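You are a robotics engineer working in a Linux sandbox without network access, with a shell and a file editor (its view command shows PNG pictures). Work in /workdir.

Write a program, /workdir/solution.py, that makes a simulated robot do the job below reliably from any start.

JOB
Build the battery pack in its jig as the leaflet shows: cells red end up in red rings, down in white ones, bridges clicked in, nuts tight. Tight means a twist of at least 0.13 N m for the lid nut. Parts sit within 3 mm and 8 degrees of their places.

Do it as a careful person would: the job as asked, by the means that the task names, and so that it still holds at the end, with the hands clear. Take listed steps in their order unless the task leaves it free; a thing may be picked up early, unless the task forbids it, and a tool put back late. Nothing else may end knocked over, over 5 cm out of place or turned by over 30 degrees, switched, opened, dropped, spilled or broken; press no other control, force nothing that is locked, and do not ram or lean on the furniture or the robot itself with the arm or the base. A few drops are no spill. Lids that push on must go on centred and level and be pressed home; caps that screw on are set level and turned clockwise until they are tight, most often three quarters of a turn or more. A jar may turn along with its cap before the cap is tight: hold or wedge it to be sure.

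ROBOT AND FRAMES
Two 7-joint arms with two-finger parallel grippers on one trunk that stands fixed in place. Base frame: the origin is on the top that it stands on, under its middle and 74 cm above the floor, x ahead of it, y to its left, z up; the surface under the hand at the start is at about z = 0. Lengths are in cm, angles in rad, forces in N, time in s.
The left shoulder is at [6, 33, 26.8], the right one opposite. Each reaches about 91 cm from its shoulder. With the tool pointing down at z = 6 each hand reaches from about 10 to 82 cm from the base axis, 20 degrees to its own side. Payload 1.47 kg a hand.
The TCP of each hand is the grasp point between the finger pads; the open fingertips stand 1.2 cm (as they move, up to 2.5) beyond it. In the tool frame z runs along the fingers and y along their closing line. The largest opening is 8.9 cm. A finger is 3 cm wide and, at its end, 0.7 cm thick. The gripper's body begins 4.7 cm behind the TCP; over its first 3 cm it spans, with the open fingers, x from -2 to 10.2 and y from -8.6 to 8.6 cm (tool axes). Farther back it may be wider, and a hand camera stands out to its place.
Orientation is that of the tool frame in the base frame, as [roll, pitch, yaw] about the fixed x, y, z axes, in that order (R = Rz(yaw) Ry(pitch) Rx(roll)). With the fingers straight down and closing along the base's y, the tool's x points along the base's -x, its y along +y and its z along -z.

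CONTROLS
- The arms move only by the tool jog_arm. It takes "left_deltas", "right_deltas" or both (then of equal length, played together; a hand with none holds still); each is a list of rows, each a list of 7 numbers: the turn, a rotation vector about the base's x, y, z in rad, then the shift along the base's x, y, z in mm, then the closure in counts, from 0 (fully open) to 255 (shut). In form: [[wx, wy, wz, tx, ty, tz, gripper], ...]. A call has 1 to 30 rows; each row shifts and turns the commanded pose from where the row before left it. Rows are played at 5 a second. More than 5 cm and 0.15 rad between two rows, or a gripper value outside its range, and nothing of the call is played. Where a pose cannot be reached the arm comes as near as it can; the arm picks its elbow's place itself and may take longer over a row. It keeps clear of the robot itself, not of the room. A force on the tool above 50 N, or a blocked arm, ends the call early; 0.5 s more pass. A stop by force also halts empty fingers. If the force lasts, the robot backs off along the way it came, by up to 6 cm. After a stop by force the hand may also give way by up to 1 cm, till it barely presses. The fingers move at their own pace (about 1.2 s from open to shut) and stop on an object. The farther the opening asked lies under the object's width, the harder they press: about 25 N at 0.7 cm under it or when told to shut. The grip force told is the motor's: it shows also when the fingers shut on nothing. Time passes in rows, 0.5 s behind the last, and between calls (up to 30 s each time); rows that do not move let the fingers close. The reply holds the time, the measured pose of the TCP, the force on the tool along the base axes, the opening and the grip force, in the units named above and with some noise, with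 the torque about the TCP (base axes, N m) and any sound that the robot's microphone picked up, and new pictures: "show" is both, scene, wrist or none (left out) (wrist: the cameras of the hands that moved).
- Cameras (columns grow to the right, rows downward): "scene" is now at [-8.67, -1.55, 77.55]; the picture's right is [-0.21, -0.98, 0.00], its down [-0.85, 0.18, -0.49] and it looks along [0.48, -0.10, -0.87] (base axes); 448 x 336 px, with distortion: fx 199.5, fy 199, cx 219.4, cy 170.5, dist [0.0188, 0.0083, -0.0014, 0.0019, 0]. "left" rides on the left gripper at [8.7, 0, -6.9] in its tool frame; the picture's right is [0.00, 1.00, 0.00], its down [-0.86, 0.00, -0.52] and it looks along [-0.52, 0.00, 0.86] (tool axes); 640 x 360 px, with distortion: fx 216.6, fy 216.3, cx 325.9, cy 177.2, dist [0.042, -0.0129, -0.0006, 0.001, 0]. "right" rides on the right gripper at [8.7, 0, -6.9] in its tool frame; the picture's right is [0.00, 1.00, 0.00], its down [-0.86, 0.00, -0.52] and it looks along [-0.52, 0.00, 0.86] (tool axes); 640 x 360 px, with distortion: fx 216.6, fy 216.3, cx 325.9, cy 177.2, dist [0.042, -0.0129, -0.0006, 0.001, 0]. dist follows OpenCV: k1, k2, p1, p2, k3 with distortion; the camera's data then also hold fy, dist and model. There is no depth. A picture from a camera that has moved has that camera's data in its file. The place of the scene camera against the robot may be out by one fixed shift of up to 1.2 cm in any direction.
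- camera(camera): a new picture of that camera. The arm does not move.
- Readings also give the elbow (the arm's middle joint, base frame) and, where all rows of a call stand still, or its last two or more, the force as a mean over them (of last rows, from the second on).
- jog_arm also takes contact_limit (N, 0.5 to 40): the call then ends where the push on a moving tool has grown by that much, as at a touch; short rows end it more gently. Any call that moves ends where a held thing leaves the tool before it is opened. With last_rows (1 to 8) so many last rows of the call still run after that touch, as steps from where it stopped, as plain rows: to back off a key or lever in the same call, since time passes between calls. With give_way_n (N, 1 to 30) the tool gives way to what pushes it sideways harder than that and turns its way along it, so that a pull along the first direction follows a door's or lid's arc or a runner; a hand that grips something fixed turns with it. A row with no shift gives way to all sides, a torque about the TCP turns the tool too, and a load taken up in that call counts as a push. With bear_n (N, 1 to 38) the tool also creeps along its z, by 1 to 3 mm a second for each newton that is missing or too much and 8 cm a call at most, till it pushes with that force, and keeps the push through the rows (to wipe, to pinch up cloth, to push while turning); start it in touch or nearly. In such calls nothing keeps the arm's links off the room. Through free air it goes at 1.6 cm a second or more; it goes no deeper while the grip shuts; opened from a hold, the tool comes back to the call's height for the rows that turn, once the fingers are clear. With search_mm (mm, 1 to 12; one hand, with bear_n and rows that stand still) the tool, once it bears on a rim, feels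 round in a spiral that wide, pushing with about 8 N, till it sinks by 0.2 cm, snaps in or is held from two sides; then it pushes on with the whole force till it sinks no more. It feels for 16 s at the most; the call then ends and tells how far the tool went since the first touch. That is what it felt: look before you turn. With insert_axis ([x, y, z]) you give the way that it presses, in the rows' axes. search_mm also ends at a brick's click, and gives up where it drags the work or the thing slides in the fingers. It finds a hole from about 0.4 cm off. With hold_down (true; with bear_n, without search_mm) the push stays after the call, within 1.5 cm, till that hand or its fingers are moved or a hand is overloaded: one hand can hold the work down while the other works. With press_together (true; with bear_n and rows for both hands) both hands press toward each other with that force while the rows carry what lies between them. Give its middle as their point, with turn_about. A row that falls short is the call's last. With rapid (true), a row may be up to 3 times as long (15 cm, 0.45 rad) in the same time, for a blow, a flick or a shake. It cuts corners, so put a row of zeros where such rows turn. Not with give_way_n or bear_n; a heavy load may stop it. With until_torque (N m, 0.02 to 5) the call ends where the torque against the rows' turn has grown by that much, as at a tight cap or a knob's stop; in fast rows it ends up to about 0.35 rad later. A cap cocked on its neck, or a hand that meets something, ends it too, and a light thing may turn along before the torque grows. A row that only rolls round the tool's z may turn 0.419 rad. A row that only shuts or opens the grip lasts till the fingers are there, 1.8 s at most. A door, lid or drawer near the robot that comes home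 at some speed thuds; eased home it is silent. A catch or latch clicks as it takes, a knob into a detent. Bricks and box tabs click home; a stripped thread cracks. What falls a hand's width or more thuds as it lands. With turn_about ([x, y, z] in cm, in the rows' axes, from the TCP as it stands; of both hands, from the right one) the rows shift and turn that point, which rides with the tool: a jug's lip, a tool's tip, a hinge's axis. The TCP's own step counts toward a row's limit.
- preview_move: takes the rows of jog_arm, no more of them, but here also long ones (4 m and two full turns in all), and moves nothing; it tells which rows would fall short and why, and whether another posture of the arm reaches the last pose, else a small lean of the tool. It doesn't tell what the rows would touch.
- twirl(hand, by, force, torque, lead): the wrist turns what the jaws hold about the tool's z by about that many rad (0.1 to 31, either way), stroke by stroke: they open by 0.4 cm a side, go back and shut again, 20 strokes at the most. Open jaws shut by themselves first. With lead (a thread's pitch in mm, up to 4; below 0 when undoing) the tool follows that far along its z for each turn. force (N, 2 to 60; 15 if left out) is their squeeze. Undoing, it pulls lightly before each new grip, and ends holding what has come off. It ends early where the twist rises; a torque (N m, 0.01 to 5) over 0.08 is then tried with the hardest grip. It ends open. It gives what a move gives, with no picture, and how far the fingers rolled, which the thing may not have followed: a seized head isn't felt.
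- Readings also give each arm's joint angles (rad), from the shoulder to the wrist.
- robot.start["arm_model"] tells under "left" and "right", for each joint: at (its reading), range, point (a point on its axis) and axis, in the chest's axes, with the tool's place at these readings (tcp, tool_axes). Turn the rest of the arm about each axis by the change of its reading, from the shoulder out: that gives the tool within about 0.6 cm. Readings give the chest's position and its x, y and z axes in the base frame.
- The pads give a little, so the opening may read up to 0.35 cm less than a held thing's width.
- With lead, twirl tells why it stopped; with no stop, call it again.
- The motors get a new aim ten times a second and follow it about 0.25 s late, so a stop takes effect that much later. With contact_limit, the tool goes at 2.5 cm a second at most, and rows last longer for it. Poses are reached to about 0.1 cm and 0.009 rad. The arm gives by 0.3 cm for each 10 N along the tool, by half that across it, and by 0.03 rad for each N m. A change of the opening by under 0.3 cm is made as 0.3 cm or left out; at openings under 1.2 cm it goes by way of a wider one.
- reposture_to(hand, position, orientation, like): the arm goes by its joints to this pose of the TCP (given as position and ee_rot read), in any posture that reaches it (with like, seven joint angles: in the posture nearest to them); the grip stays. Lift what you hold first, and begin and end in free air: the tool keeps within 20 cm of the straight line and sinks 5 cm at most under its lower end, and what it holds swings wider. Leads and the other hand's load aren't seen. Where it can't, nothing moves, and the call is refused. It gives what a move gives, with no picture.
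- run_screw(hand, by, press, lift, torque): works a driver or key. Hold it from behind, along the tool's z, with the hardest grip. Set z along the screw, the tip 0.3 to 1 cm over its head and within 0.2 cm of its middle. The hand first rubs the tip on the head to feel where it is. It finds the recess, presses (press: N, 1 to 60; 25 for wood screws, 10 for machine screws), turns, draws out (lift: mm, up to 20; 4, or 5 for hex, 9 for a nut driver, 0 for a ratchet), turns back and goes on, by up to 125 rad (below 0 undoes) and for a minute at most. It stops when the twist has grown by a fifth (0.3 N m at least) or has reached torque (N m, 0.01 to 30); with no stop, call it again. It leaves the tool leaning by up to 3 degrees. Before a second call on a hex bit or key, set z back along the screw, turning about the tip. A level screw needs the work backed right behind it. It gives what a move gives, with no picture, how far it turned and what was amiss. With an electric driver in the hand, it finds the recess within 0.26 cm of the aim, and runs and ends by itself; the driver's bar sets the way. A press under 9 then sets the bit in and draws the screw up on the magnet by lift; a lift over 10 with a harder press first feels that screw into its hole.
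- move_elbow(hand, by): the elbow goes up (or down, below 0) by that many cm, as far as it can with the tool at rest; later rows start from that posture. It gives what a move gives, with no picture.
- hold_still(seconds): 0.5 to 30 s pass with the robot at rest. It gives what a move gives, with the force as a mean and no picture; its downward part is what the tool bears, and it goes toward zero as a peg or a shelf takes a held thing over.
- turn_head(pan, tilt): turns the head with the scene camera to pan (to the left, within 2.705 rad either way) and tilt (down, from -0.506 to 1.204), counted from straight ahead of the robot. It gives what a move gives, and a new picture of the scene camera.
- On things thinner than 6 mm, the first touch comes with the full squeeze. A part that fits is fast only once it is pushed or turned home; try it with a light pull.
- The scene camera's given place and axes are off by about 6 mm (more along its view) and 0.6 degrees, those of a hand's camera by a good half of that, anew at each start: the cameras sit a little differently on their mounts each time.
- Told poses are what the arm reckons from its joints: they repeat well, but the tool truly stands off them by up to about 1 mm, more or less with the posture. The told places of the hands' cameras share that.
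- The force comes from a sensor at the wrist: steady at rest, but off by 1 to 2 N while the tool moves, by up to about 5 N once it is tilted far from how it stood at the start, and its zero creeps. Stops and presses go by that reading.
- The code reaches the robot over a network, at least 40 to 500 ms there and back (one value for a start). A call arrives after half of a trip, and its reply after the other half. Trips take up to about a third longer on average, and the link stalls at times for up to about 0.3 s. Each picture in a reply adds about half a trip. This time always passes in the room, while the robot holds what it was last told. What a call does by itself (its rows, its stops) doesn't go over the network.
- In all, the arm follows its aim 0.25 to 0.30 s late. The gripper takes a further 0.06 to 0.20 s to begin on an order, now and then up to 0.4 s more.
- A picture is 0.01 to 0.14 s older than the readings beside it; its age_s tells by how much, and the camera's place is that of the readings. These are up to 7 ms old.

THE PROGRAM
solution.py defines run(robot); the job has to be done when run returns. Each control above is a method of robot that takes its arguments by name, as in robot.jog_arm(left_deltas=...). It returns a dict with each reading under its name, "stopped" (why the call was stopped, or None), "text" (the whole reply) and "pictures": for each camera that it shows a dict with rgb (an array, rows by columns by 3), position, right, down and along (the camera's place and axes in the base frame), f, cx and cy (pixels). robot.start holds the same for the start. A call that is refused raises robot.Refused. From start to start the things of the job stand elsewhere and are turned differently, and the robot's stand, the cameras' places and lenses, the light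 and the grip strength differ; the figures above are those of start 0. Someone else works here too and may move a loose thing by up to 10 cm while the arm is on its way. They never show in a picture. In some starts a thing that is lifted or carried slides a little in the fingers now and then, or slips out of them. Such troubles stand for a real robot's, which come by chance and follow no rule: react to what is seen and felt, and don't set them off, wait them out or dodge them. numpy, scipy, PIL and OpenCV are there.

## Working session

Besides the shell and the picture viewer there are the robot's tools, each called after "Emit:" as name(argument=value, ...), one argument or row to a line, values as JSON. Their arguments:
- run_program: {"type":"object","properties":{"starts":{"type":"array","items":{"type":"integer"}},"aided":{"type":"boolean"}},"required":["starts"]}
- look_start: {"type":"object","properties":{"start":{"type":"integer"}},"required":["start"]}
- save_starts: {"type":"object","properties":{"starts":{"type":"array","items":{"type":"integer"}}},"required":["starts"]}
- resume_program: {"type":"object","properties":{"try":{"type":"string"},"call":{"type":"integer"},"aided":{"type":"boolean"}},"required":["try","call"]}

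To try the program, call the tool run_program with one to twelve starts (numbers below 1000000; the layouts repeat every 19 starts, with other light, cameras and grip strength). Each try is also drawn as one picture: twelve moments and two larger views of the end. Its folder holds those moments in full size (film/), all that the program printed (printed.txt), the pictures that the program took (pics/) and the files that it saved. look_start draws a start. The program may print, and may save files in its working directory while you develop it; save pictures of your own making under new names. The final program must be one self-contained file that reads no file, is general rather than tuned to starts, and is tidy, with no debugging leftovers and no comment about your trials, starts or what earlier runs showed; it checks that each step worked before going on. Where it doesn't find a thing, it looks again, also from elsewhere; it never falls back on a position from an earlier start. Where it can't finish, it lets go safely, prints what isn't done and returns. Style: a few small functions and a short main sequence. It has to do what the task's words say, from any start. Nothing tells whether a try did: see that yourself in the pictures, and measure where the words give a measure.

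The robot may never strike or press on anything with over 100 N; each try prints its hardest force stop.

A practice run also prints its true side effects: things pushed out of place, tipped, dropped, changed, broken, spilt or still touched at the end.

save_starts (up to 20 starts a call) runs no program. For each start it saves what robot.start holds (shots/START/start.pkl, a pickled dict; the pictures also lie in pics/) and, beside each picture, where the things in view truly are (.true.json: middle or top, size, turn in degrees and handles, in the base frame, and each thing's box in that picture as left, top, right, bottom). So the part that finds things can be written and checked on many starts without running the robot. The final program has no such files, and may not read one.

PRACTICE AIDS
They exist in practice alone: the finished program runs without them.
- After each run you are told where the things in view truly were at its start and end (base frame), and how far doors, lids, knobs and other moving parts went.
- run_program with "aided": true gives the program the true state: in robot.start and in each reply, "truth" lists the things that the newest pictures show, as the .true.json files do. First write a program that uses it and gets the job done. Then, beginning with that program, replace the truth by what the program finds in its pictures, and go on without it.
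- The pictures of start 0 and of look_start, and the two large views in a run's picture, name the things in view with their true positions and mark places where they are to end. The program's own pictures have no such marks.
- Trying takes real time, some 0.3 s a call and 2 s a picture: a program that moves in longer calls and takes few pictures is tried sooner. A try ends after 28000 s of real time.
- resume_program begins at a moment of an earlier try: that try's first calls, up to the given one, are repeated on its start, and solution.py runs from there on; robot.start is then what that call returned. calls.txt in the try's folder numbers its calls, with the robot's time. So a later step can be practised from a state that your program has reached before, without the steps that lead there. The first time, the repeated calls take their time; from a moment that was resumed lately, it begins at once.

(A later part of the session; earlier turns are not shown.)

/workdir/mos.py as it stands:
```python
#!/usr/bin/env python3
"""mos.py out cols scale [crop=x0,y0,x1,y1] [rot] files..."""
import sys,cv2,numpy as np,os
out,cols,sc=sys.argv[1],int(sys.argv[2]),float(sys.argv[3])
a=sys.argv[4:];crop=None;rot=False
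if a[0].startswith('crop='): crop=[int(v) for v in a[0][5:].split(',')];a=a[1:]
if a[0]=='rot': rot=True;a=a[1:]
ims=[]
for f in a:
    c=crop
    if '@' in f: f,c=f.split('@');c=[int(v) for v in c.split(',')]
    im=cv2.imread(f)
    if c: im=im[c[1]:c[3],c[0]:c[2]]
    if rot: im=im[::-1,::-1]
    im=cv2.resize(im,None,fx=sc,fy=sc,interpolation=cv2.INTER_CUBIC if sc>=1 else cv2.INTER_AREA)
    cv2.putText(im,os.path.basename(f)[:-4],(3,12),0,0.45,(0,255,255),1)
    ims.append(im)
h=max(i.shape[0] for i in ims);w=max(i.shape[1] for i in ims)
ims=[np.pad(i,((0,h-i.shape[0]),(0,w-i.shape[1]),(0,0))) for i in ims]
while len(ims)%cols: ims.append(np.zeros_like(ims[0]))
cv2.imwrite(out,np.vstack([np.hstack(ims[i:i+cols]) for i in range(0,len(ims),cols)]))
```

View /workdir/v/a.png

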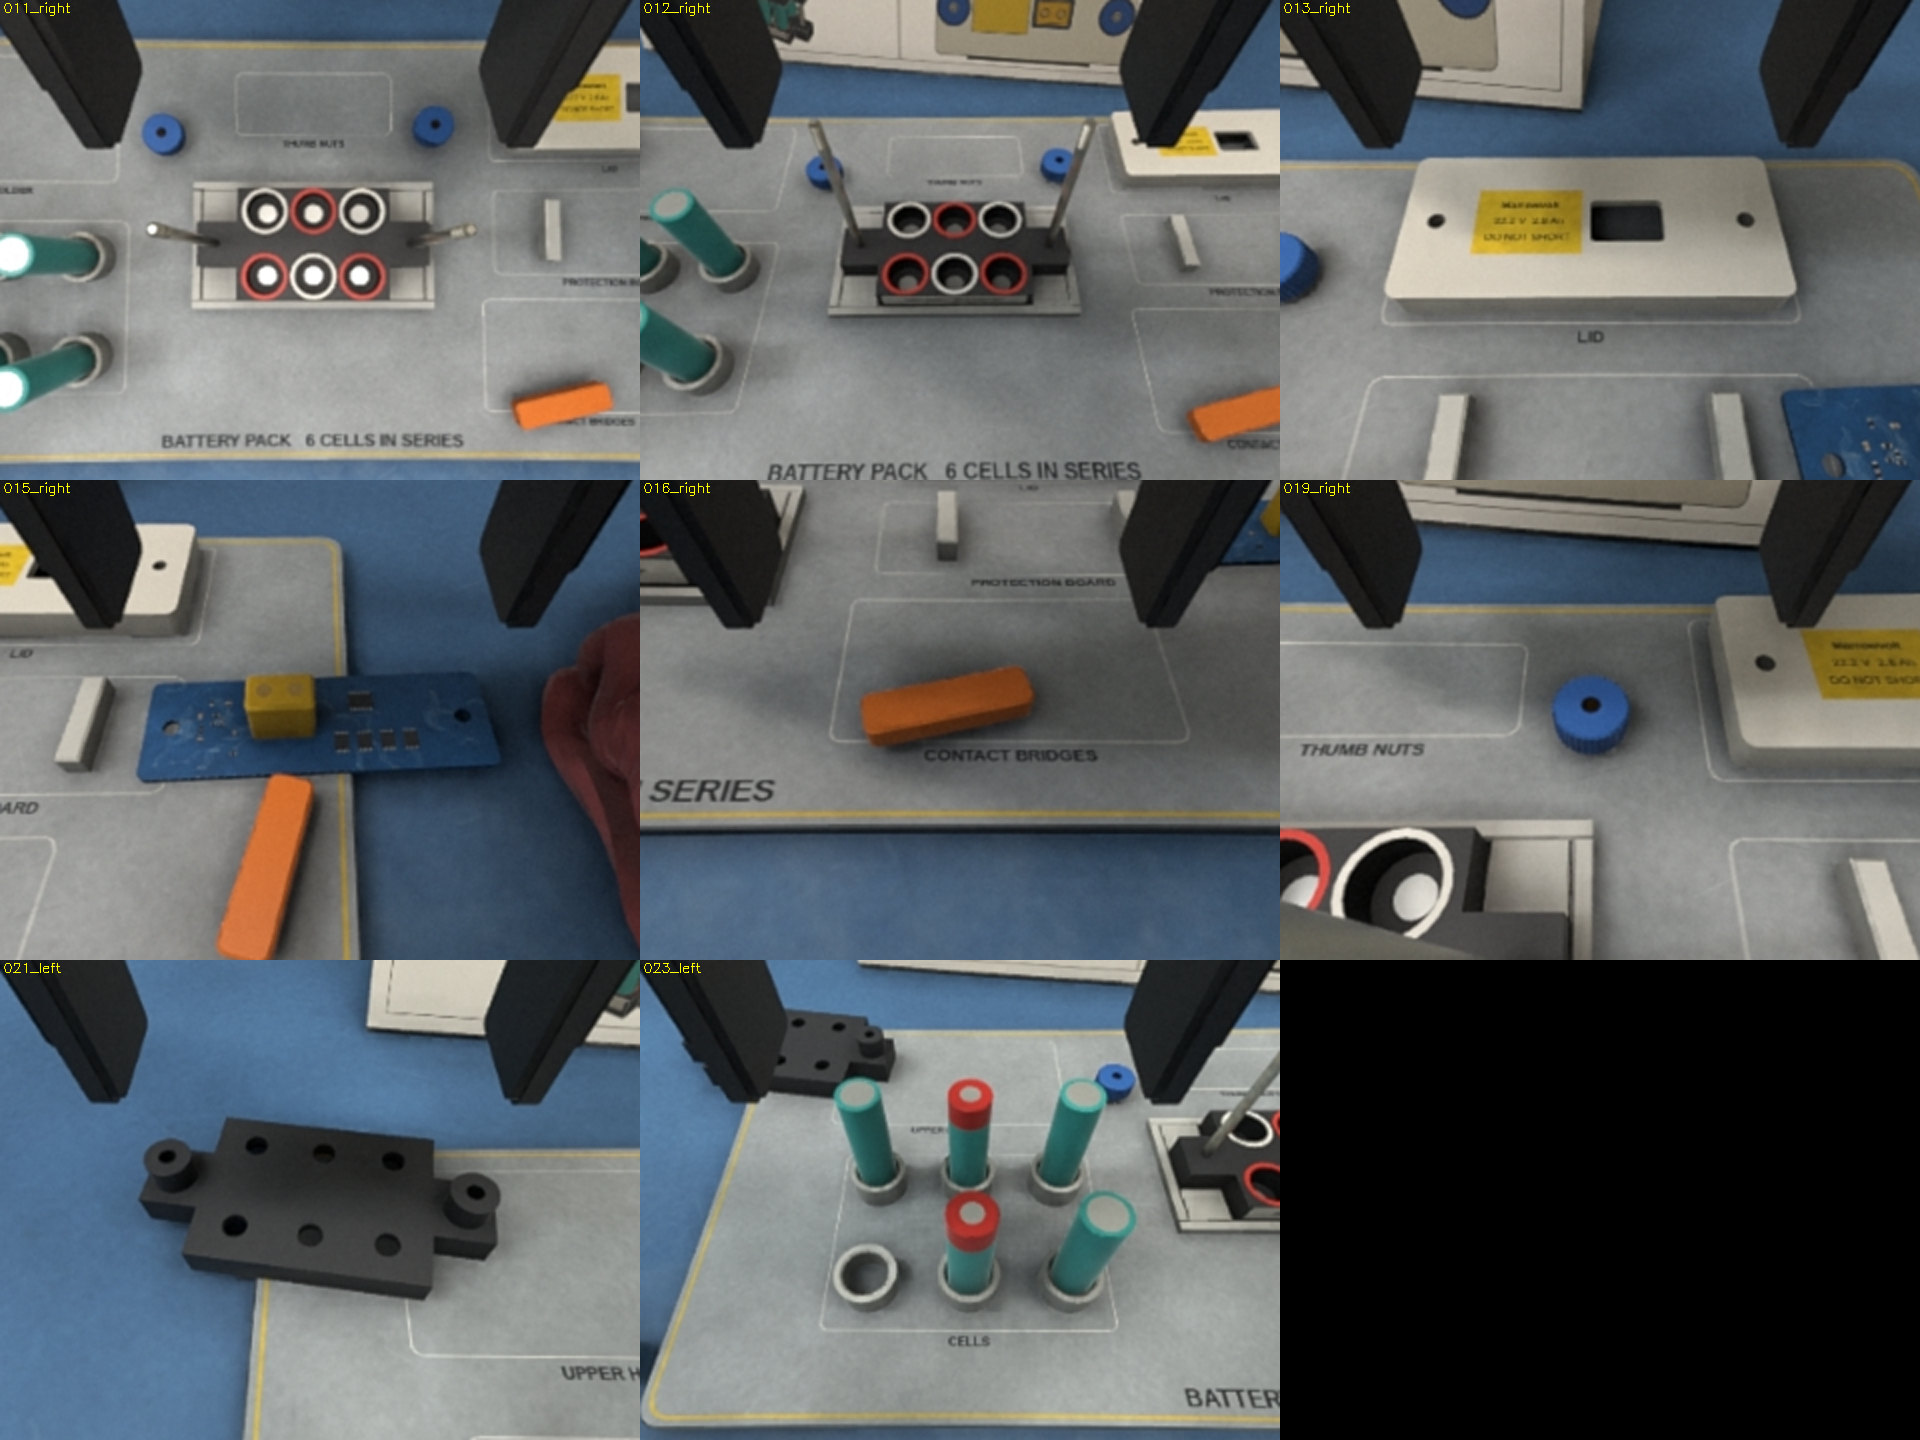

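```bash
cd /workdir
cat > xlib.py <<'E'
import numpy as np, os, sys, time, pickle
from scipy.spatial.transform import Rotation as Rot
np.set_printoptions(suppress=True, precision=3, linewidth=200)
DOWN = np.diag([-1.0, 1.0, -1.0])
def Rz(a): return Rot.from_euler('z', a).as_matrix()
def Ry(a): return Rot.from_euler('y', a).as_matrix()
def Rx(a): return Rot.from_euler('x', a).as_matrix()
SHOTS=[]
class Arm:
    def __init__(s, robot, side, st):
        s.r, s.side, s.st = robot, side, st
        s.g = 0
    @property
    def p(s): return np.array(s.st[0][s.side + '_position'])
    @property
    def R(s): return Rot.from_euler('xyz', s.st[0][s.side + '_ee_rot']).as_matrix()
    @property
    def F(s): return np.array(s.st[0][s.side + '_ft_force'])
    @property
    def M(s): return np.array(s.st[0][s.side + '_moment'])
    @property
    def w(s): return s.st[0][s.side + '_gripper_width']
    @property
    def q(s): return np.array(s.st[0][s.side + '_joint angles'])
    def rows(s, rows, **kw):
        o = s.r.jog_arm(**{s.side + '_deltas': [[float(v) for v in r] for r in rows]}, **kw)
        s.st[0] = o
        return o
    def go(s, p, R=None, v=40, quiet=False, **kw):
        if R is None: R=s.R
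        d = (np.array(p) - s.p) * 10
        w = Rot.from_matrix(R @ s.R.T).as_rotvec()
        n = int(max(1, np.ceil(np.linalg.norm(d) / v), np.ceil(np.linalg.norm(w) / 0.13)))
        rows = [list(w / n) + list(d / n) + [s.g]] * n
        while rows:
            o = s.rows(rows[:30], **kw); rows=rows[30:]
            if o['stopped']: break
        if not quiet or o['stopped']: print(s.side, 'go', np.round(p, 2), '->', s.p, 'rerr', Rot.from_matrix(R @ s.R.T).as_rotvec(), 'F',s.F,'w',s.w, o['stopped'], o['clock'])
        return o
    def grip(s, g):
        s.g=g
        o=s.rows([[0]*6+[g]]*2)
        return o
    def snap(s, tag='', cam=None):
        cam=cam or s.side
        o=s.r.camera(camera=cam)
        SHOTS.append(dict(tag=tag,cam=cam,pic=o['pictures'][cam],st={k:v for k,v in s.st[0].items() if k not in('pictures','text')},truth=o.get('truth')))
        import cv2
        cv2.imwrite(f's{len(SHOTS)-1:02d}_{tag}.png',o['pictures'][cam]['rgb'][:,:,::-1])
        pickle.dump(SHOTS,open('shots.pkl','wb'))
        return o
    def look(s, target, R, dist, tag=''):
        cam = np.array(target) - R @ np.array([-0.52, 0, 0.854]) * dist
        s.go(cam - R @ np.array([8.7, 0, -6.9]), R, quiet=True)
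        s.rows([[0]*6+[s.g]])
        return s.snap(tag)
def extra(o):
    return [l for l in o['text'].split('\n') if not l.startswith(('left_','right_','chest','head','clock'))]
E
cat > solution.py <<'E'
import sys; sys.path.insert(0,'/workdir')
from xlib import *
def run(robot):
    st = [robot.start]
    L, R = Arm(robot, 'left', st), Arm(robot, 'right', st)
    L.go([30, 35, 30], DOWN)
    P=[20,-14,10]
    R.go([20,-14,25],DOWN)
    R.go(P,DOWN)
    for i in range(3):
        R.rows([[0]*7]); print('zero',R.p,R.st[0]['right_ee_rot'])
    for i in range(4): R.go(P,DOWN)
    for d in (0.1,0.1,0.2,0.2,0.5,0.5,-0.5,-0.5,1,-1):
        R.rows([[0,0,0,d,0,0,0]]); print('dx',d,R.p,R.st[0]['right_ee_rot'])
    for d in (0.002,0.002,0.005,0.005,-0.005,-0.005,0.01):
        R.rows([[d,0,0,0,0,0,0]]); print('wx',d,R.p,R.st[0]['right_ee_rot'])
    for i in range(3): R.go(P,DOWN,quiet=True)
    for g in (0,40,80,120,160,200,230,255):
        o=R.grip(g); 
        R.go([20,-14,4.2],DOWN,quiet=True)
        o=R.go([20,-14,0.5],DOWN,v=1.5,contact_limit=3,quiet=True)
        o=robot.hold_still(seconds=0.5); st[0]=o
        print('g',g,'w',R.w,'p',R.p,'F',R.F, o['right_gripper_force'])
        R.go([20,-14,6],DOWN,quiet=True)
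        R.snap(f'g{g}')
    o=robot.preview_move(right_deltas=[[0,0,0,-187,-64,0,0],[0,0,0,0,0,-35,0]]); print(o)
    o=robot.preview_move(right_deltas=[[0,0,1.5,0,0,0,0],[0,0,1.5,0,0,0,0],[0,0,1.5,0,0,0,0]]); print(o)
    o=robot.preview_move(right_deltas=[[0,0,-1.5,0,0,0,0],[0,0,-1.5,0,0,0,0],[0,0,-1.5,0,0,0,0]]); print(o)
    # see right gripper with left camera
    R.go([25,-8,30],DOWN)
    Rl=Rz(-np.pi/2)@Ry(-1.0)@DOWN
    for g in (0,200):
        R.grip(g)
        R.go([25,-8,30],DOWN)
        L.look([25,-8,33],Rl,24,f'side{g}'); print(L.p,L.q)
        R.go([25,-8,30],Rz(-np.pi/2)@DOWN); print(R.q)
        L.snap(f'front{g}')
E
```

```text
(no output)
```

Emit:
run_program(
  starts=[14],
)

```text
start 14: the program ran to its end; ended at 128 s after 96 calls; force stops 0; side effects: none; picture: runs/003_start14/film.png
truly, at the start (base frame, cm): pack cell middle [23.4, 14.7, 4.1], turned -96.0 degrees; pack cell middle [27.3, 12.5, 4.1], turned -90.0 degrees; pack cell middle [27.3, 8.0, 4.1], turned -90.0 degrees; pack cell middle [32.8, 17.0, 4.1], turned -90.0 degrees; pack cell middle [32.8, 12.5, 4.1], turned -90.0 degrees; pack cell middle [32.8, 8.0, 4.1], turned -90.0 degrees; upper cell holder middle [39.6, 17.8, 2.1], turned 88.0 degrees; protection board middle [34.3, -21.5, 2.9], turned -90.0 degrees; pack lid middle [35.7, -32.6, 1.5], turned 180.0 degrees; contact bridge middle [26.8, -4.3, 1.5], turned -155.0 degrees; contact bridge middle [27.3, -19.7, 1.5], turned -90.0 degrees; contact bridge middle [28.4, -24.6, 1.5], turned -9.0 degrees; lid nut middle [44.6, -1.5, 1.5], turned -8.0 degrees; lid nut middle [41.7, -7.1, 1.5], turned -90.0 degrees; lower cell holder middle [33.5, -4.5, 6.1], turned -90.0 degrees; battery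 assembly jig middle [33.5, -4.5, 1.1], turned -90.0 degrees
truly, at the end (base frame, cm): pack cell middle [23.4, 14.7, 4.1], turned -96.0 degrees; pack cell middle [27.3, 12.5, 4.1], turned -90.0 degrees; pack cell middle [27.3, 8.0, 4.1], turned -90.0 degrees; pack cell middle [32.8, 17.0, 4.1], turned -90.0 degrees; pack cell middle [32.8, 12.5, 4.1], turned -90.0 degrees; pack cell middle [32.8, 8.0, 4.1], turned -90.0 degrees; upper cell holder middle [39.6, 17.8, 2.1], turned 88.0 degrees; protection board middle [34.3, -21.5, 2.9], turned -90.0 degrees; pack lid middle [35.7, -32.6, 1.5], turned 180.0 degrees; contact bridge middle [26.8, -4.3, 1.5], turned -155.0 degrees; contact bridge middle [27.3, -19.7, 1.5], turned -90.0 degrees; contact bridge middle [28.4, -24.6, 1.5], turned -9.0 degrees; lid nut middle [44.6, -1.5, 1.5], turned -8.0 degrees; lid nut middle [41.7, -7.1, 1.5], turned -90.0 degrees; lower cell holder middle [33.5, -4.5, 6.1], turned -90.0 degrees; battery assembly jig middle [33.5, -4.5, 1.1], turned -90.0 degrees
changed by as much as was asked; the commanded pose now lies on the row's line, as far along as the tool got 82.5
g 200 w 1.87 p [ 20.03 -13.91   3.34] F [-0.1 -0.2  0.8] 0.1
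right go [ 20.  -14.    0.5] -> [ 20.   -13.97   2.51] rerr [ 0.002 -0.     0.002] F [0.  0.4 0.6] w 0.79 stopped in row 14 (right hand): the force on the tool changed by as much as was asked; the commanded pose now lies on the row's line, as far along as the tool got 91.2
g 230 w 0.79 p [ 19.99 -13.97   2.51] F [-0.1  0.3  0.5] 0.0
right go [ 20.  -14.    0.5] -> [ 20.06 -13.95   3.23] rerr [ 0.002  0.    -0.   ] F [-0.1  0.1  0.7] w 0.0 stopped in row 9 (right hand): the force on the tool changed by as much as was asked; the commanded pose now lies on the row's line, as far along as the tool got 98.5
g 255 w 0.0 p [ 20.06 -13.94   3.23] F [0.  0.3 0.3] 21.3
{'stopped': None, 'text': 'right hand would fall short: row 1, 2 (row 1: joint 4 at its end (1 is at the shoulder); short by 10.5 cm and 0.0 rad; another posture of the arm reaches the last pose)', 'right hand would fall short': 'row 1, 2 (row 1: joint 4 at its end (1 is at the shoulder); short by 10.5 cm and 0.0 rad; another posture of the arm reaches the last pose)', 'pictures': {}}
{'stopped': None, 'text': 'right hand would fall short: row 2, 3 (row 2: joint 2, 7 at its end (1 is at the shoulder); short by 0.1 cm and 1.169 rad; another posture of the arm reaches the last pose)', 'right hand would fall short': 'row 2, 3 (row 2: joint 2, 7 at its end (1 is at the shoulder); short by 0.1 cm and 1.169 rad; another posture of the arm reaches the last pose)', 'pictures': {}}
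{'stopped': None, 'text': 'every row is in reach', 'every row is in reach': '', 'pictures': {}}
right go [25 -8 30] -> [24.98 -8.02 29.97] rerr [ 0.002 -0.     0.001] F [0.1 0.2 0.5] w 0.0 None 104.2
right go [25 -8 30] -> [24.99 -7.99 30.1 ] rerr [-0.007  0.002 -0.001] F [0.  0.2 0.6] w 8.88 None 107.6
[24.93  5.43 37.25] [ 2.    -1.822 -0.803  2.723 -1.016  1.098 -3.06 ]
right go [25 -8 30] -> [25.01 -7.97 30.09] rerr [-0.004  0.002 -0.002] F [-0.1  0.3  0.1] w 8.88 None 115.9
[ 0.618 -0.588  0.23   2.349  0.133  1.368 -0.787]
right go [25 -8 30] -> [24.96 -7.97 29.95] rerr [-0.002 -0.002 -0.002] F [-0.1  0.3  0.2] w 1.92 None 122.3
[25.02  5.44 37.14] [ 1.998 -1.824 -0.806  2.723 -1.019  1.098 -3.061]
right go [25 -8 30] -> [25.   -7.98 29.93] rerr [-0.    -0.002  0.004] F [-0.1  0.4  0.1] w 1.92 None 128.0
[ 0.62  -0.583  0.232  2.347  0.131  1.368 -0.78 ]
```

```bash
cd /workdir; P=runs/003_start14; head -42 $P/printed.txt | cut -c1-170;  python3 mos.py v/a.png 2 1.3 rot $P/s08* $P/s09* $P/s10* $P/s11*
```

```text
left go [30 35 30] -> [29.96 35.01 29.95] rerr [0.002 0.002 0.   ] F [0.1 0.1 0.3] w 8.88 None 1.6
right go [ 20 -14  25] -> [ 20.   -14.03  24.95] rerr [ 0.001  0.003 -0.001] F [0.2 0.1 0.1] w 8.88 None 3.7
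right go [ 20 -14  10] -> [ 19.97 -14.03   9.99] rerr [ 0.004 -0.003 -0.   ] F [-0.4 -0.2 -0.1] w 8.88 None 5.3
zero [ 19.99 -13.99  10.02] [3.142, 0.0, 3.142]
zero [ 19.99 -13.99  10.03] [3.142, 0.0, 3.142]
zero [ 19.99 -13.99  10.03] [3.142, 0.0, 3.142]
right go [ 20 -14  10] -> [ 19.99 -13.99  10.03] rerr [ 0.  0. -0.] F [0.  0.1 0.3] w 8.88 None 9.2
right go [ 20 -14  10] -> [ 19.99 -13.99  10.03] rerr [ 0.  0. -0.] F [0.  0.1 0.2] w 8.88 None 10.2
right go [ 20 -14  10] -> [ 20.   -14.     9.88] rerr [ 0.  0. -0.] F [0.  0.1 0.1] w 8.88 None 11.1
right go [ 20 -14  10] -> [ 19.99 -14.    10.02] rerr [ 0.  0. -0.] F [0.  0.2 0. ] w 8.88 None 12.1
dx 0.1 [ 19.99 -14.    10.01] [3.142, 0.0, 3.142]
dx 0.1 [ 19.99 -14.    10.01] [3.142, 0.0, 3.142]
dx 0.2 [ 20.1  -14.01  10.08] [3.142, 0.0, 3.142]
dx 0.2 [ 20.09 -14.01  10.08] [3.142, 0.0, 3.142]
dx 0.5 [ 20.09 -14.01  10.08] [3.142, 0.0, 3.142]
dx 0.5 [ 20.18 -14.05  10.09] [3.142, 0.0, 3.142]
dx -0.5 [ 20.18 -14.05  10.09] [3.142, 0.0, 3.142]
dx -0.5 [ 20.08 -14.03  10.08] [3.142, 0.0, 3.142]
dx 1 [ 20.21 -14.04  10.08] [3.142, 0.0, 3.142]
dx -1 [ 20.09 -14.02  10.08] [3.142, 0.0, 3.142]
wx 0.002 [ 20.09 -14.01  10.08] [3.142, 0.0, 3.142]
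wx 0.002 [ 20.09 -14.01  10.08] [3.142, 0.0, 3.142]
wx 0.005 [ 20.1  -14.02  10.09] [3.133, 0.002, -3.142]
wx 0.005 [ 20.1  -14.03  10.08] [3.122, -0.007, 3.141]
wx -0.005 [ 20.09 -14.03  10.07] [3.133, 0.002, -3.141]
wx -0.005 [ 20.09 -14.02  10.07] [3.133, 0.002, -3.141]
wx 0.01 [ 20.1  -14.02  10.08] [3.123, -0.007, 3.14]
right go [ 20.  -14.    0.5] -> [ 20.07 -13.97   2.03] rerr [0.002 0.005 0.002] F [0.  0.3 0.3] w 8.88 stopped in row 17 (right hand): the force on the tool changed by as
g 0 w 8.88 p [ 20.07 -13.97   2.03] F [0.  0.1 0.5] 0.1
right go [ 20.  -14.    0.5] -> [ 20.01 -13.94   2.5 ] rerr [-0.004  0.004  0.002] F [-0.2 -0.4  1.3] w 7.49 stopped in row 15 (right hand): the force on the tool changed
g 40 w 7.49 p [ 20.01 -13.93   2.5 ] F [-0.4 -0.4  1.2] 0.1
right go [ 20.  -14.    0.5] -> [ 19.99 -13.96   2.1 ] rerr [-0.002  0.003  0.002] F [0.  0.3 1.1] w 6.07 stopped in row 16 (right hand): the force on the tool changed by
g 80 w 6.07 p [ 19.98 -13.96   2.1 ] F [0.2 0.5 1.2] 0.2
right go [ 20.  -14.    0.5] -> [ 19.97 -13.94   2.35] rerr [ 0.002 -0.     0.002] F [0.  0.4 0.7] w 4.68 stopped in row 15 (right hand): the force on the tool changed by
g 120 w 4.68 p [ 19.97 -13.94   2.35] F [-0.2  0.2  0.7] 0.0
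right go [ 20.  -14.    0.5] -> [ 19.95 -14.01   2.47] rerr [ 0.002 -0.     0.002] F [0.1 0.2 0.8] w 3.29 stopped in row 14 (right hand): the force on the tool changed by
g 160 w 3.29 p [ 19.94 -14.01   2.47] F [0.  0.2 0.5] 0.0
right go [ 20.  -14.    0.5] -> [ 20.03 -13.92   3.34] rerr [ 0.004 -0.002  0.002] F [0. 0. 1.] w 1.87 stopped in row 9 (right hand): the force on the tool changed by as 
g 200 w 1.87 p [ 20.03 -13.91   3.34] F [-0.1 -0.2  0.8] 0.1
right go [ 20.  -14.    0.5] -> [ 20.   -13.97   2.51] rerr [ 0.002 -0.     0.002] F [0.  0.4 0.6] w 0.79 stopped in row 14 (right hand): the force on the tool changed by
g 230 w 0.79 p [ 19.99 -13.97   2.51] F [-0.1  0.3  0.5] 0.0
right go [ 20.  -14.    0.5] -> [ 20.06 -13.95   3.23] rerr [ 0.002  0.    -0.   ] F [-0.1  0.1  0.7] w 0.0 stopped in row 9 (right hand): the force on the tool changed b
```

View /workdir/v/a.png

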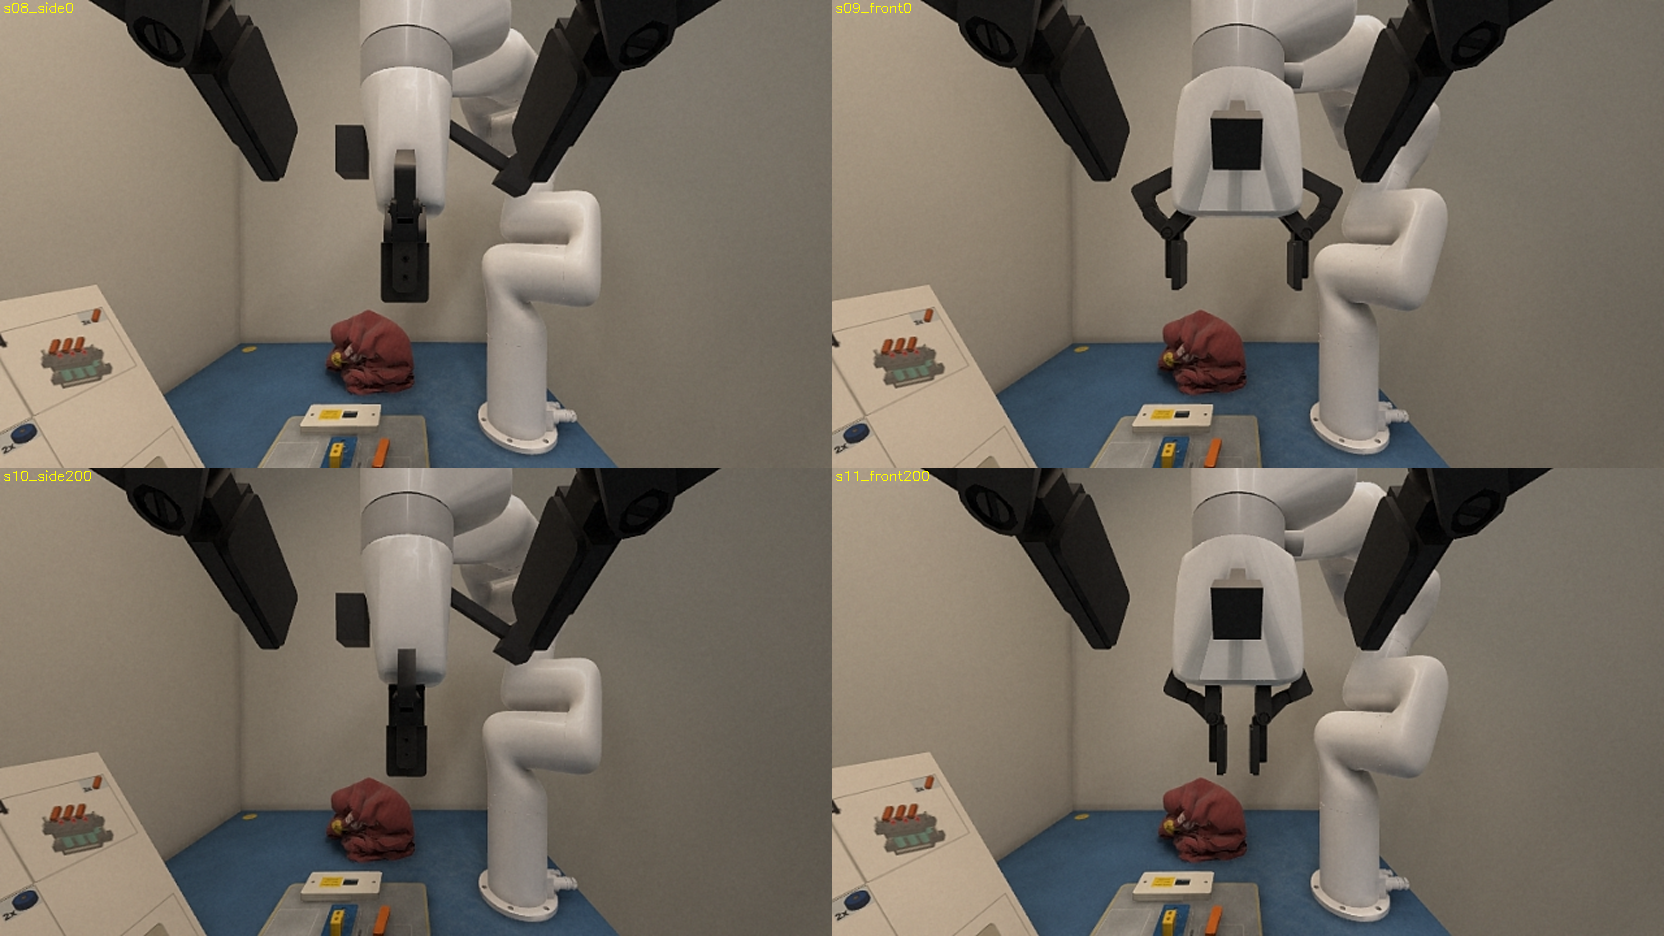

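```bash
cd /workdir
cat > solution.py <<'E'
import sys; sys.path.insert(0,'/workdir')
from xlib import *
def tip(w): return 2.54-5.5+np.sqrt(5.5**2-(w/2-.85)**2)
def cnt(w): return (1-w/8.89)*253.3
def run(robot):
    st = [robot.start]
    L, R = Arm(robot, 'left', st), Arm(robot, 'right', st)
    R.go([30,-20,30],DOWN)
    C=[28.5,5.5,3]
    def calib(A):
        for yaw,pit,d in ((0,0.0,23),(0,0.5,24),(-0.8,0.2,24),(-1.57,0,23),(-1.57,0.5,24),(-2.4,0.3,24),(-1.57,-0.4,27),(0,-0.4,27)):
            A.look(C,Rz(yaw)@Ry(pit)@DOWN,d,'cal'); print(A.side,yaw,pit,A.q)
    calib(L)
    L.go([25,35,30],DOWN)
    calib(R)
    R.go([25,-8,25],DOWN)
    log=[]
    for i in range(25):
        R.rows([[0,0,0,0.2,0,0,0]]); log.append(R.p)
    for i in range(25):
        R.rows([[0,0,0,-0.2,0,0,0]]); log.append(R.p)
    print(np.array(log).T)
    log=[]
    for i in range(20):
        R.rows([[0,0.002,0,0,0,0,0]]); log.append(Rot.from_matrix(R.R@DOWN.T).as_rotvec())
    print(np.array(log).T)
    Rl=Rz(-np.pi/2)@Ry(-1.0)@DOWN
    def show(name,p,yaw,w,ztip):
        Rg=Rz(yaw)@DOWN
        R.g=cnt(min(w+2,8.8))
        R.go([p[0],p[1],20],Rg,quiet=True)
        R.go([p[0],p[1],8],Rg,quiet=True)
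        R.snap(name+'_pre')
        R.go([p[0],p[1],ztip+tip(w)],Rg,v=10)
        p0=R.p
        R.grip(255); print(name,'w',R.w,R.st[0]['right_gripper_force'])
        R.go([p[0],p[1],22],Rg,quiet=True)
        R.snap(name+'_hand')
        for k,(yw,tl) in enumerate(((0,0),(-np.pi/2,0),(-np.pi/2,0.7),(-np.pi/2,1.4))):
            Rt=Rx(tl)@Rz(yw)@DOWN
            c=np.array([25,-8,27.])
            R.go(c-Rt[:,2]*2.3,Rt,quiet=True)
            if k==0: L.look(c+[0,0,1.5],Rl,16 if w<3 else 19,name+'_0')
            else:
                R.rows([[0]*6+[255]]); L.snap(f'{name}_{k}')
        R.go([25,-8,27],DOWN,quiet=True)
        R.go([p[0],p[1],22],Rg,quiet=True)
        R.go(p0+[0,0,1],Rg,quiet=True)
        R.go(p0,Rg,v=3,contact_limit=5,quiet=True)
        R.grip(cnt(min(w+2,8.8)))
        R.go([p[0],p[1],22],Rg,quiet=True)
    L.look([25,-8,28.5],Rl,19,'x')
    show('board',[29.3,-11.5],-np.pi/2,4.0,1.5)
    show('lid',[36.5,-11.5],-np.pi/2,5.6,1.1)
    L.go([25,20,37])
    show('nut',[34.8,-0.7],-np.pi,2.2,1.3)
    L.go([25,40,37])
    show('bridge',[19.6,2.9],-np.pi/2,1.4,1.4)
E
```

```text
(no output)
```

Emit:
run_program(
  starts=[4],
)

```text
start 4: the program ran to its end; ended at 371 s after 230 calls; force stops 4, the hardest at 64 N; side effects: pressed on wallx- with the arm or base; picture: runs/004_start4/film.png
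truly, at the start (base frame, cm): pack cell middle [21.8, 30.5, 4.1], turned -81.0 degrees; pack cell middle [22.3, 22.5, 4.1], turned -90.0 degrees; pack cell middle [22.3, 18.0, 4.1], turned -90.0 degrees; pack cell middle [27.8, 27.0, 4.1], turned -90.0 degrees; pack cell middle [27.8, 22.5, 4.1], turned -90.0 degrees; pack cell middle [27.8, 18.0, 4.1], turned -90.0 degrees; upper cell holder middle [35.7, 23.5, 2.1], turned -90.0 degrees; protection board middle [29.3, -11.5, 2.9], turned -90.0 degrees; pack lid middle [36.5, -11.5, 1.5], turned -90.0 degrees; contact bridge middle [16.0, -4.0, 1.2], turned -138.0 degrees; contact bridge middle [19.6, 2.9, 1.5], turned 178.0 degrees; contact bridge middle [15.7, -19.3, 1.2], turned 122.0 degrees; lid nut middle [34.9, 8.4, 1.5], turned 149.0 degrees; lid nut middle [34.8, -0.7, 1.5], turned 75.0 degrees; battery pack leaflet middle [57.3, 3.8, 13.3], turned -88.0 degrees; lower cell holder middle [28.5, 5.5, 6.1], turned -90.0 degrees
truly, at the end (base frame, cm): pack cell middle [21.8, 30.5, 4.1], turned -81.0 degrees; pack cell middle [22.3, 22.5, 4.1], turned -90.0 degrees; pack cell middle [22.3, 18.0, 4.1], turned -90.0 degrees; pack cell middle [27.8, 27.0, 4.1], turned -90.0 degrees; pack cell middle [27.8, 22.5, 4.1], turned -90.0 degrees; pack cell middle [27.8, 18.0, 4.1], turned -90.0 degrees; upper cell holder middle [35.7, 23.5, 2.1], turned -90.0 degrees; protection board middle [29.4, -11.5, 2.9], turned -90.0 degrees; pack lid middle [36.7, -11.4, 1.5], turned -90.0 degrees; contact bridge middle [16.0, -4.0, 1.2], turned -138.0 degrees; contact bridge middle [19.6, 2.9, 1.5], turned 178.0 degrees; contact bridge middle [15.7, -19.3, 1.2], turned 122.0 degrees; lid nut middle [34.9, 8.4, 1.5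], turned 149.0 degrees; lid nut middle [31.6, -4.6, 1.9], turned -153.0 degrees; lower cell holder middle [28.5, 5.5, 6.2], turned -90.0 degrees; battery assembly jig middle [28.5, 5.5, 1.1], turned -90.0 degrees
 274.6
nut w 2.11 27.9
right go [25.   -9.48 28.76] -> [23.76 -7.91 28.88] rerr [ 0.557  0.119 -0.113] F [ 1.  -0.2 -0.6] w 2.11 stopped in row 3 (left hand): the force on the tool passed its limit at 53 N (the readings are from after the stop) (hand on the other arm); the commanded pose is now the measured one 296.6
right go [34.81 -0.69  3.74] -> [30.55 -4.25 23.54] rerr [-0.043 -0.067  1.235] F [ 1.7 -1.5  1. ] w 2.11 stopped in row 13 (right hand): the force on the tool changed by as much as was asked (hand on the other arm); the commanded pose now lies on the row's line, as far along as the tool got 317.6
left go [25 40 37] -> [24.93 40.   36.97] rerr [ 0.002  0.    -0.002] F [ 0.3 -0.9 -1.8] w 8.87 None 323.7
right go [19.6   2.9   3.94] -> [30.67 -4.34 23.55] rerr [ 0.038 -0.112  2.813] F [-0.4 -0.3 -0.4] w 3.44 None 328.5
bridge w 0.0 22.4
right go [25.   -9.48 28.76] -> [23.78 -7.69 28.41] rerr [ 0.541  0.134 -0.115] F [ 4.2 -6.8  2.5] w 0.0 stopped in row 4 (right hand): the arm was blocked (hand on the other arm); the commanded pose is now the measured one 350.6
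right go [ 25.   -10.27  27.39] -> [23.3  -7.15 28.05] rerr [ 1.214  0.183 -0.067] F [ 0.3 -0.7  0.5] w 0.0 stopped in row 2 (right hand): the arm was blocked (hand on the other arm); the commanded pose is now the measured one 355.8
right go [19.6  2.9 22. ] -> [22.95 -3.33 24.55] rerr [-0.125 -0.01  -0.759] F [-0.1 -0.3 -1.6] w 0.0 stopped in row 8 (left hand): the force on the tool passed its limit at 61 N (the readings are from after the stop) (hand on the other arm); the commanded pose is now the measured one 363.9
right go [30.67 -4.34 24.55] -> [25.52 -3.46 24.98] rerr [-0.05   0.135 -0.483] F [ 0.6 -1.  -0.3] w 0.0 stopped in row 5 (left hand): the force on the tool passed its limit at 64 N (the readings are from after the stop) (hand on the other arm); the commanded pose is now the measured one 365.8
right go [30.67 -4.34 23.55] -> [25.49 -3.54 24.9 ] rerr [-0.044  0.108 -0.446] F [-0.7 -0.9 -0.2] w 0.0 stopped in row 3 (right hand): the force on the tool changed by as much as was asked (hand on the other arm); the commanded pose now lies on the row's line, as far along as the tool got 367.3
right go [19.6  2.9 22. ] -> [22.57 -0.9  23.49] rerr [-0.112  0.049 -0.22 ] F [-0.6 -3.1  0.3] w 3.41 stopped in row 4 (left hand): the force on the tool passed its limit at 53 N (the readings are from after the stop) (hand on the other arm); the commanded pose is now the measured one 370.8
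```

```bash
cd /workdir; P=runs/004_start4; head -48 $P/printed.txt | cut -c1-260; ls $P | tr '\n' ' '
```

```text
right go [ 30 -20  30] -> [ 30.04 -20.    30.08] rerr [-0.001  0.     0.001] F [ 0.1 -0.4 -0.5] w 8.87 None 3.0
left 0 0.0 [-0.576 -1.351  1.052  2.566  1.018  1.653  3.061]
left 0 0.5 [-1.196 -0.986  1.456  2.033  0.955  1.906  3.06 ]
left -0.8 0.2 [-0.698 -1.066  1.257  2.302  0.866  1.607  2.443]
left -1.57 0 [-0.457 -0.988  1.131  2.557  0.902  1.304  1.658]
left -1.57 0.5 [-0.728 -0.967  1.484  2.1    0.585  1.513  1.986]
left -2.4 0.3 [-0.276 -0.84   1.22   2.471  0.538  1.093  1.271]
left -1.57 -0.4 [-0.251 -0.887  0.599  2.885  0.946  1.18   1.3  ]
left 0 -0.4 [ 0.592 -1.094  0.599  3.086  0.627  0.747  3.035]
left go [25 35 30] -> [25.02 34.96 29.98] rerr [0.006 0.004 0.   ] F [ 0.2 -0.3  0.4] w 8.87 None 40.4
right 0 0.0 [ 0.824 -0.04   0.281  2.3    0.014  0.878 -2.047]
right 0 0.5 [ 0.651  0.304  0.178  1.845  0.316  1.36  -2.438]
right -0.8 0.2 [ 0.764 -0.031  0.22   2.267  0.264  0.874 -1.522]
right -1.57 0 [ 0.82   0.101  0.262  2.138 -0.033  0.904 -0.469]
right -1.57 0.5 [ 0.859 -0.283  0.084  2.651  0.731  0.469 -1.236]
right -2.4 0.3 [ 0.422 -0.232  0.654  2.519  0.079  0.518  0.279]
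right -1.57 -0.4 [ 0.714  0.656  0.668  1.428 -0.456  1.545 -0.059]
right 0 -0.4 [ 0.714  0.656  0.668  1.428 -0.456  1.545 -0.059]
right go [25 -8 25] -> [25.04 -8.06 24.96] rerr [-0.007  0.002 -0.001] F [-0.1 -0.3 -0.1] w 8.87 None 78.4
[[25.03 25.03 25.03 25.03 25.14 25.14 25.14 25.14 25.14 25.27 25.26 25.26 25.26 25.26 25.36 25.34 25.34 25.34 25.44 25.43 25.43 25.43 25.43 25.43 25.53 25.52 25.52 25.43 25.43 25.43 25.43 25.44
  25.32 25.33 25.33 25.33 25.33 25.23 25.23 25.23 25.23 25.23 25.16 25.17 25.11 25.11 25.11 25.02 25.03 25.03]
 [-8.06 -8.06 -8.06 -8.06 -8.05 -8.05 -8.05 -8.05 -8.05 -8.1  -8.1  -8.1  -8.1  -8.1  -8.1  -8.11 -8.1  -8.1  -8.06 -8.06 -8.06 -8.06 -8.06 -8.06 -8.01 -8.01 -8.01 -8.07 -8.07 -8.07 -8.07 -8.07
  -8.08 -8.08 -8.08 -8.08 -8.08 -8.12 -8.12 -8.12 -8.12 -8.12 -8.13 -8.13 -8.05 -8.05 -8.05 -8.09 -8.09 -8.09]
 [24.96 24.96 24.96 24.96 25.05 25.06 25.06 25.05 25.05 25.04 25.04 25.04 25.04 25.04 25.02 25.01 25.01 25.01 25.03 25.03 25.03 25.03 25.03 25.03 25.02 25.02 25.02 25.01 25.01 25.01 25.01 25.01
  25.01 25.01 25.01 25.01 25.01 25.01 25.01 25.01 25.01 25.01 25.03 25.02 24.99 25.   25.   25.02 25.02 25.02]]
[[ 0.007  0.007  0.004  0.004  0.004  0.004  0.002  0.002  0.002  0.002  0.002  0.01   0.008  0.008  0.008  0.008  0.006  0.006  0.006  0.006]
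 [-0.003 -0.003  0.005  0.005  0.005  0.005  0.014  0.014  0.014  0.014  0.014  0.024  0.024  0.024  0.024  0.024  0.033  0.033  0.033  0.033]
 [ 0.001  0.001 -0.    -0.    -0.    -0.     0.001  0.001  0.001  0.001  0.001 -0.001 -0.001 -0.001 -0.001 -0.001  0.001  0.001  0.001  0.001]]
right go [ 29.3  -11.5    3.92] -> [ 29.38 -11.44   3.85] rerr [ 0.005  0.002 -0.002] F [ 0.1 -0.2  0.1] w 6.01 None 174.9
board w 4.0 28.2
right go [ 29.38 -11.44   3.85] -> [ 29.37 -11.41   3.89] rerr [-0.001 -0.     0.004] F [ 0.2 -0.6  0.4] w 4.0 stopped in row 4 (right hand): the force on the tool changed by as much as was asked; the commanded pose now lies on the row's line, as far along as 
right go [ 36.5  -11.5    3.28] -> [ 36.59 -11.45   3.3 ] rerr [-0.003  0.004  0.002] F [ 0.1 -0.2  0.1] w 7.56 None 222.2
lid w 5.61 26.8
right go [ 25.   -10.27  27.39] -> [ 25.91 -10.4   28.26] rerr [ 0.585 -0.013  0.031] F [ 0.2  0.  -0.6] w 5.61 stopped in row 3 (right hand): the arm was blocked (forearm on something outside); the commanded pose is now the measured one 247.8
left go [25 20 37] -> [25.01 20.07 37.07] rerr [ 0.004  0.001 -0.002] F [ 0.5 -0.1 -1.2] w 8.87 None 266.7
right go [34.8  -0.7   3.83] -> [34.81 -0.69  3.74] rerr [ 0.004  0.004 -0.002] F [ 0.1 -0.1 -0.1] w 4.25 None 274.6
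nut w 2.11 27.9
right go [25.   -9.48 28.76] -> [23.76 -7.91 28.88] rerr [ 0.557  0.119 -0.113] F [ 1.  -0.2 -0.6] w 2.11 stopped in row 3 (left hand): the force on the tool passed its limit at 53 N (the readings are from after the stop) (hand on the other arm); the commanded
right go [34.81 -0.69  3.74] -> [30.55 -4.25 23.54] rerr [-0.043 -0.067  1.235] F [ 1.7 -1.5  1. ] w 2.11 stopped in row 13 (right hand): the force on the tool changed by as much as was asked (hand on the other arm); the commanded pose now lies on the row's li
left go [25 40 37] -> [24.93 40.   36.97] rerr [ 0.002  0.    -0.002] F [ 0.3 -0.9 -1.8] w 8.87 None 323.7
right go [19.6   2.9   3.94] -> [30.67 -4.34 23.55] rerr [ 0.038 -0.112  2.813] F [-0.4 -0.3 -0.4] w 3.44 None 328.5
bridge w 0.0 22.4
right go [25.   -9.48 28.76] -> [23.78 -7.69 28.41] rerr [ 0.541  0.134 -0.115] F [ 4.2 -6.8  2.5] w 0.0 stopped in row 4 (right hand): the arm was blocked (hand on the other arm); the commanded pose is now the measured one 350.6
right go [ 25.   -10.27  27.39] -> [23.3  -7.15 28.05] rerr [ 1.214  0.183 -0.067] F [ 0.3 -0.7  0.5] w 0.0 stopped in row 2 (right hand): the arm was blocked (hand on the other arm); the commanded pose is now the measured one 355.8
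right go [19.6  2.9 22. ] -> [22.95 -3.33 24.55] rerr [-0.125 -0.01  -0.759] F [-0.1 -0.3 -1.6] w 0.0 stopped in row 8 (left hand): the force on the tool passed its limit at 61 N (the readings are from after the stop) (hand on the other arm); the commanded pos
right go [30.67 -4.34 24.55] -> [25.52 -3.46 24.98] rerr [-0.05   0.135 -0.483] F [ 0.6 -1.  -0.3] w 0.0 stopped in row 5 (left hand): the force on the tool passed its limit at 64 N (the readings are from after the stop) (hand on the other arm); the commanded 
right go [30.67 -4.34 23.55] -> [25.49 -3.54 24.9 ] rerr [-0.044  0.108 -0.446] F [-0.7 -0.9 -0.2] w 0.0 stopped in row 3 (right hand): the force on the tool changed by as much as was asked (hand on the other arm); the commanded pose now lies on the row's line
right go [19.6  2.9 22. ] -> [22.57 -0.9  23.49] rerr [-0.112  0.049 -0.22 ] F [-0.6 -3.1  0.3] w 3.41 stopped in row 4 (left hand): the force on the tool passed its limit at 53 N (the readings are from after the stop) (hand on the other arm); the commanded po
calls.txt film film.png pics printed.txt s00_cal.png s01_cal.png s02_cal.png s03_cal.png s04_cal.png s05_cal.png s06_cal.png s07_cal.png s08_cal.png s09_cal.png s10_cal.png s11_cal.png s12_cal.png s13_cal.png s14_cal.png s15_cal.png s16_x.png s17_board_pre.png s18_board_hand.png s19_board_0.png s20_board_1.png s21_board_2.png s22_board_3.png s23_lid_pre.png s24_lid_hand.png s25_lid_0.png s26_lid_1.png s27_lid_2.png s28_lid_3.png s29_nut_pre.png s30_nut_hand.png s31_nut_0.png s32_nut_1.png s33_nut_2.png s34_nut_3.png s35_bridge_pre.png s36_bridge_hand.png s37_bridge_0.png s38_bridge_1.png s39_bridge_2.png s40_bridge_3.png shots.pkl solution.py 
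```

View /workdir/runs/004_start4/film.png

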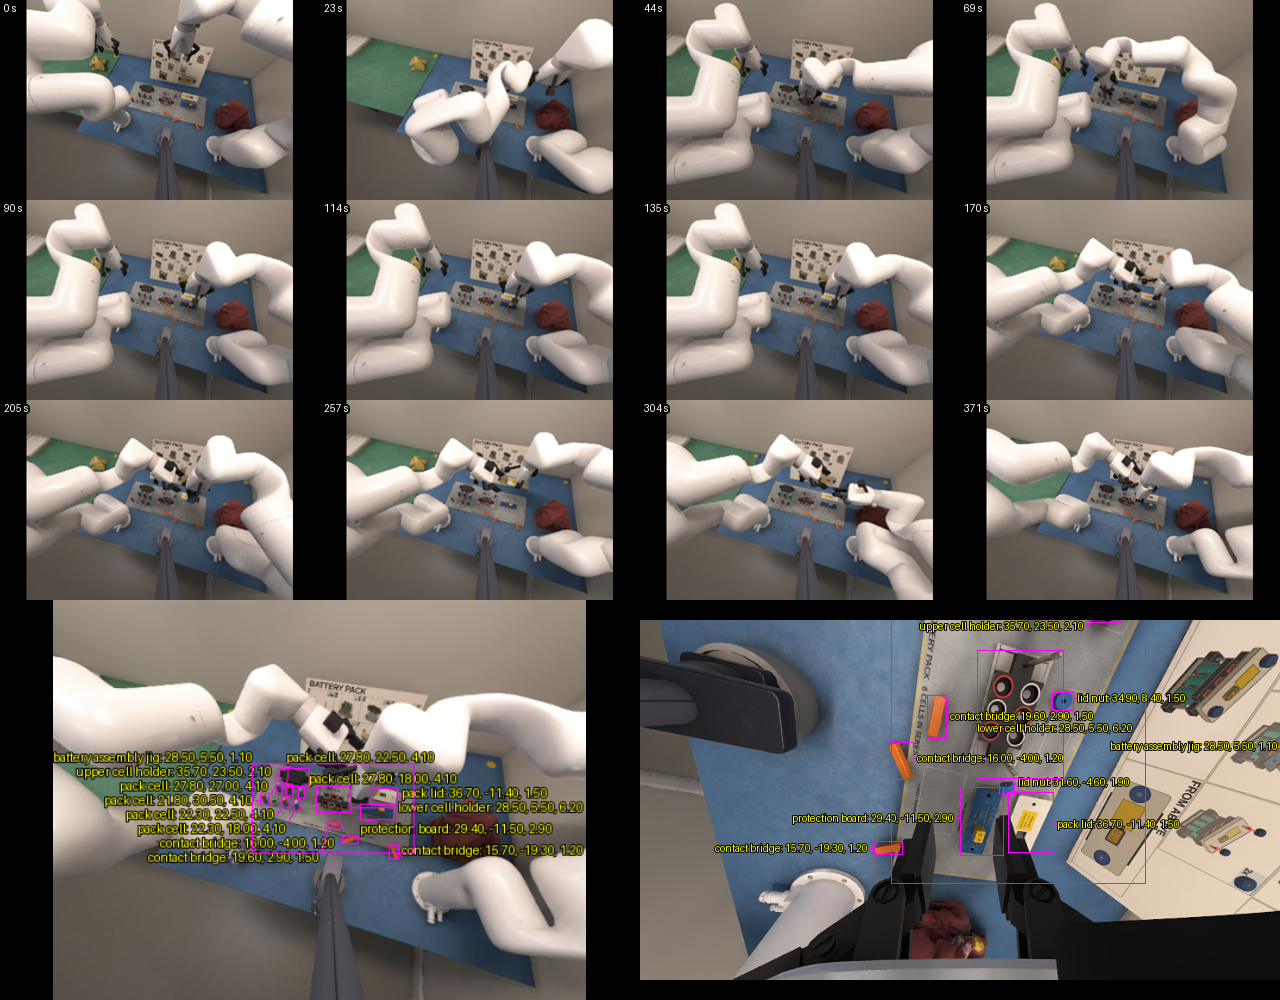

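```bash
cd /workdir; P=runs/004_start4; python3 mos.py v/a.png 4 1.5 crop=165,60,485,300 rot $P/s18* $P/s19* $P/s20* $P/s21* $P/s22* $P/s24* $P/s25* $P/s26* $P/s27* $P/s28* $P/s30* $P/s31* $P/s32* $P/s33* $P/s34* $P/s35*
```

```text
(no output)
```

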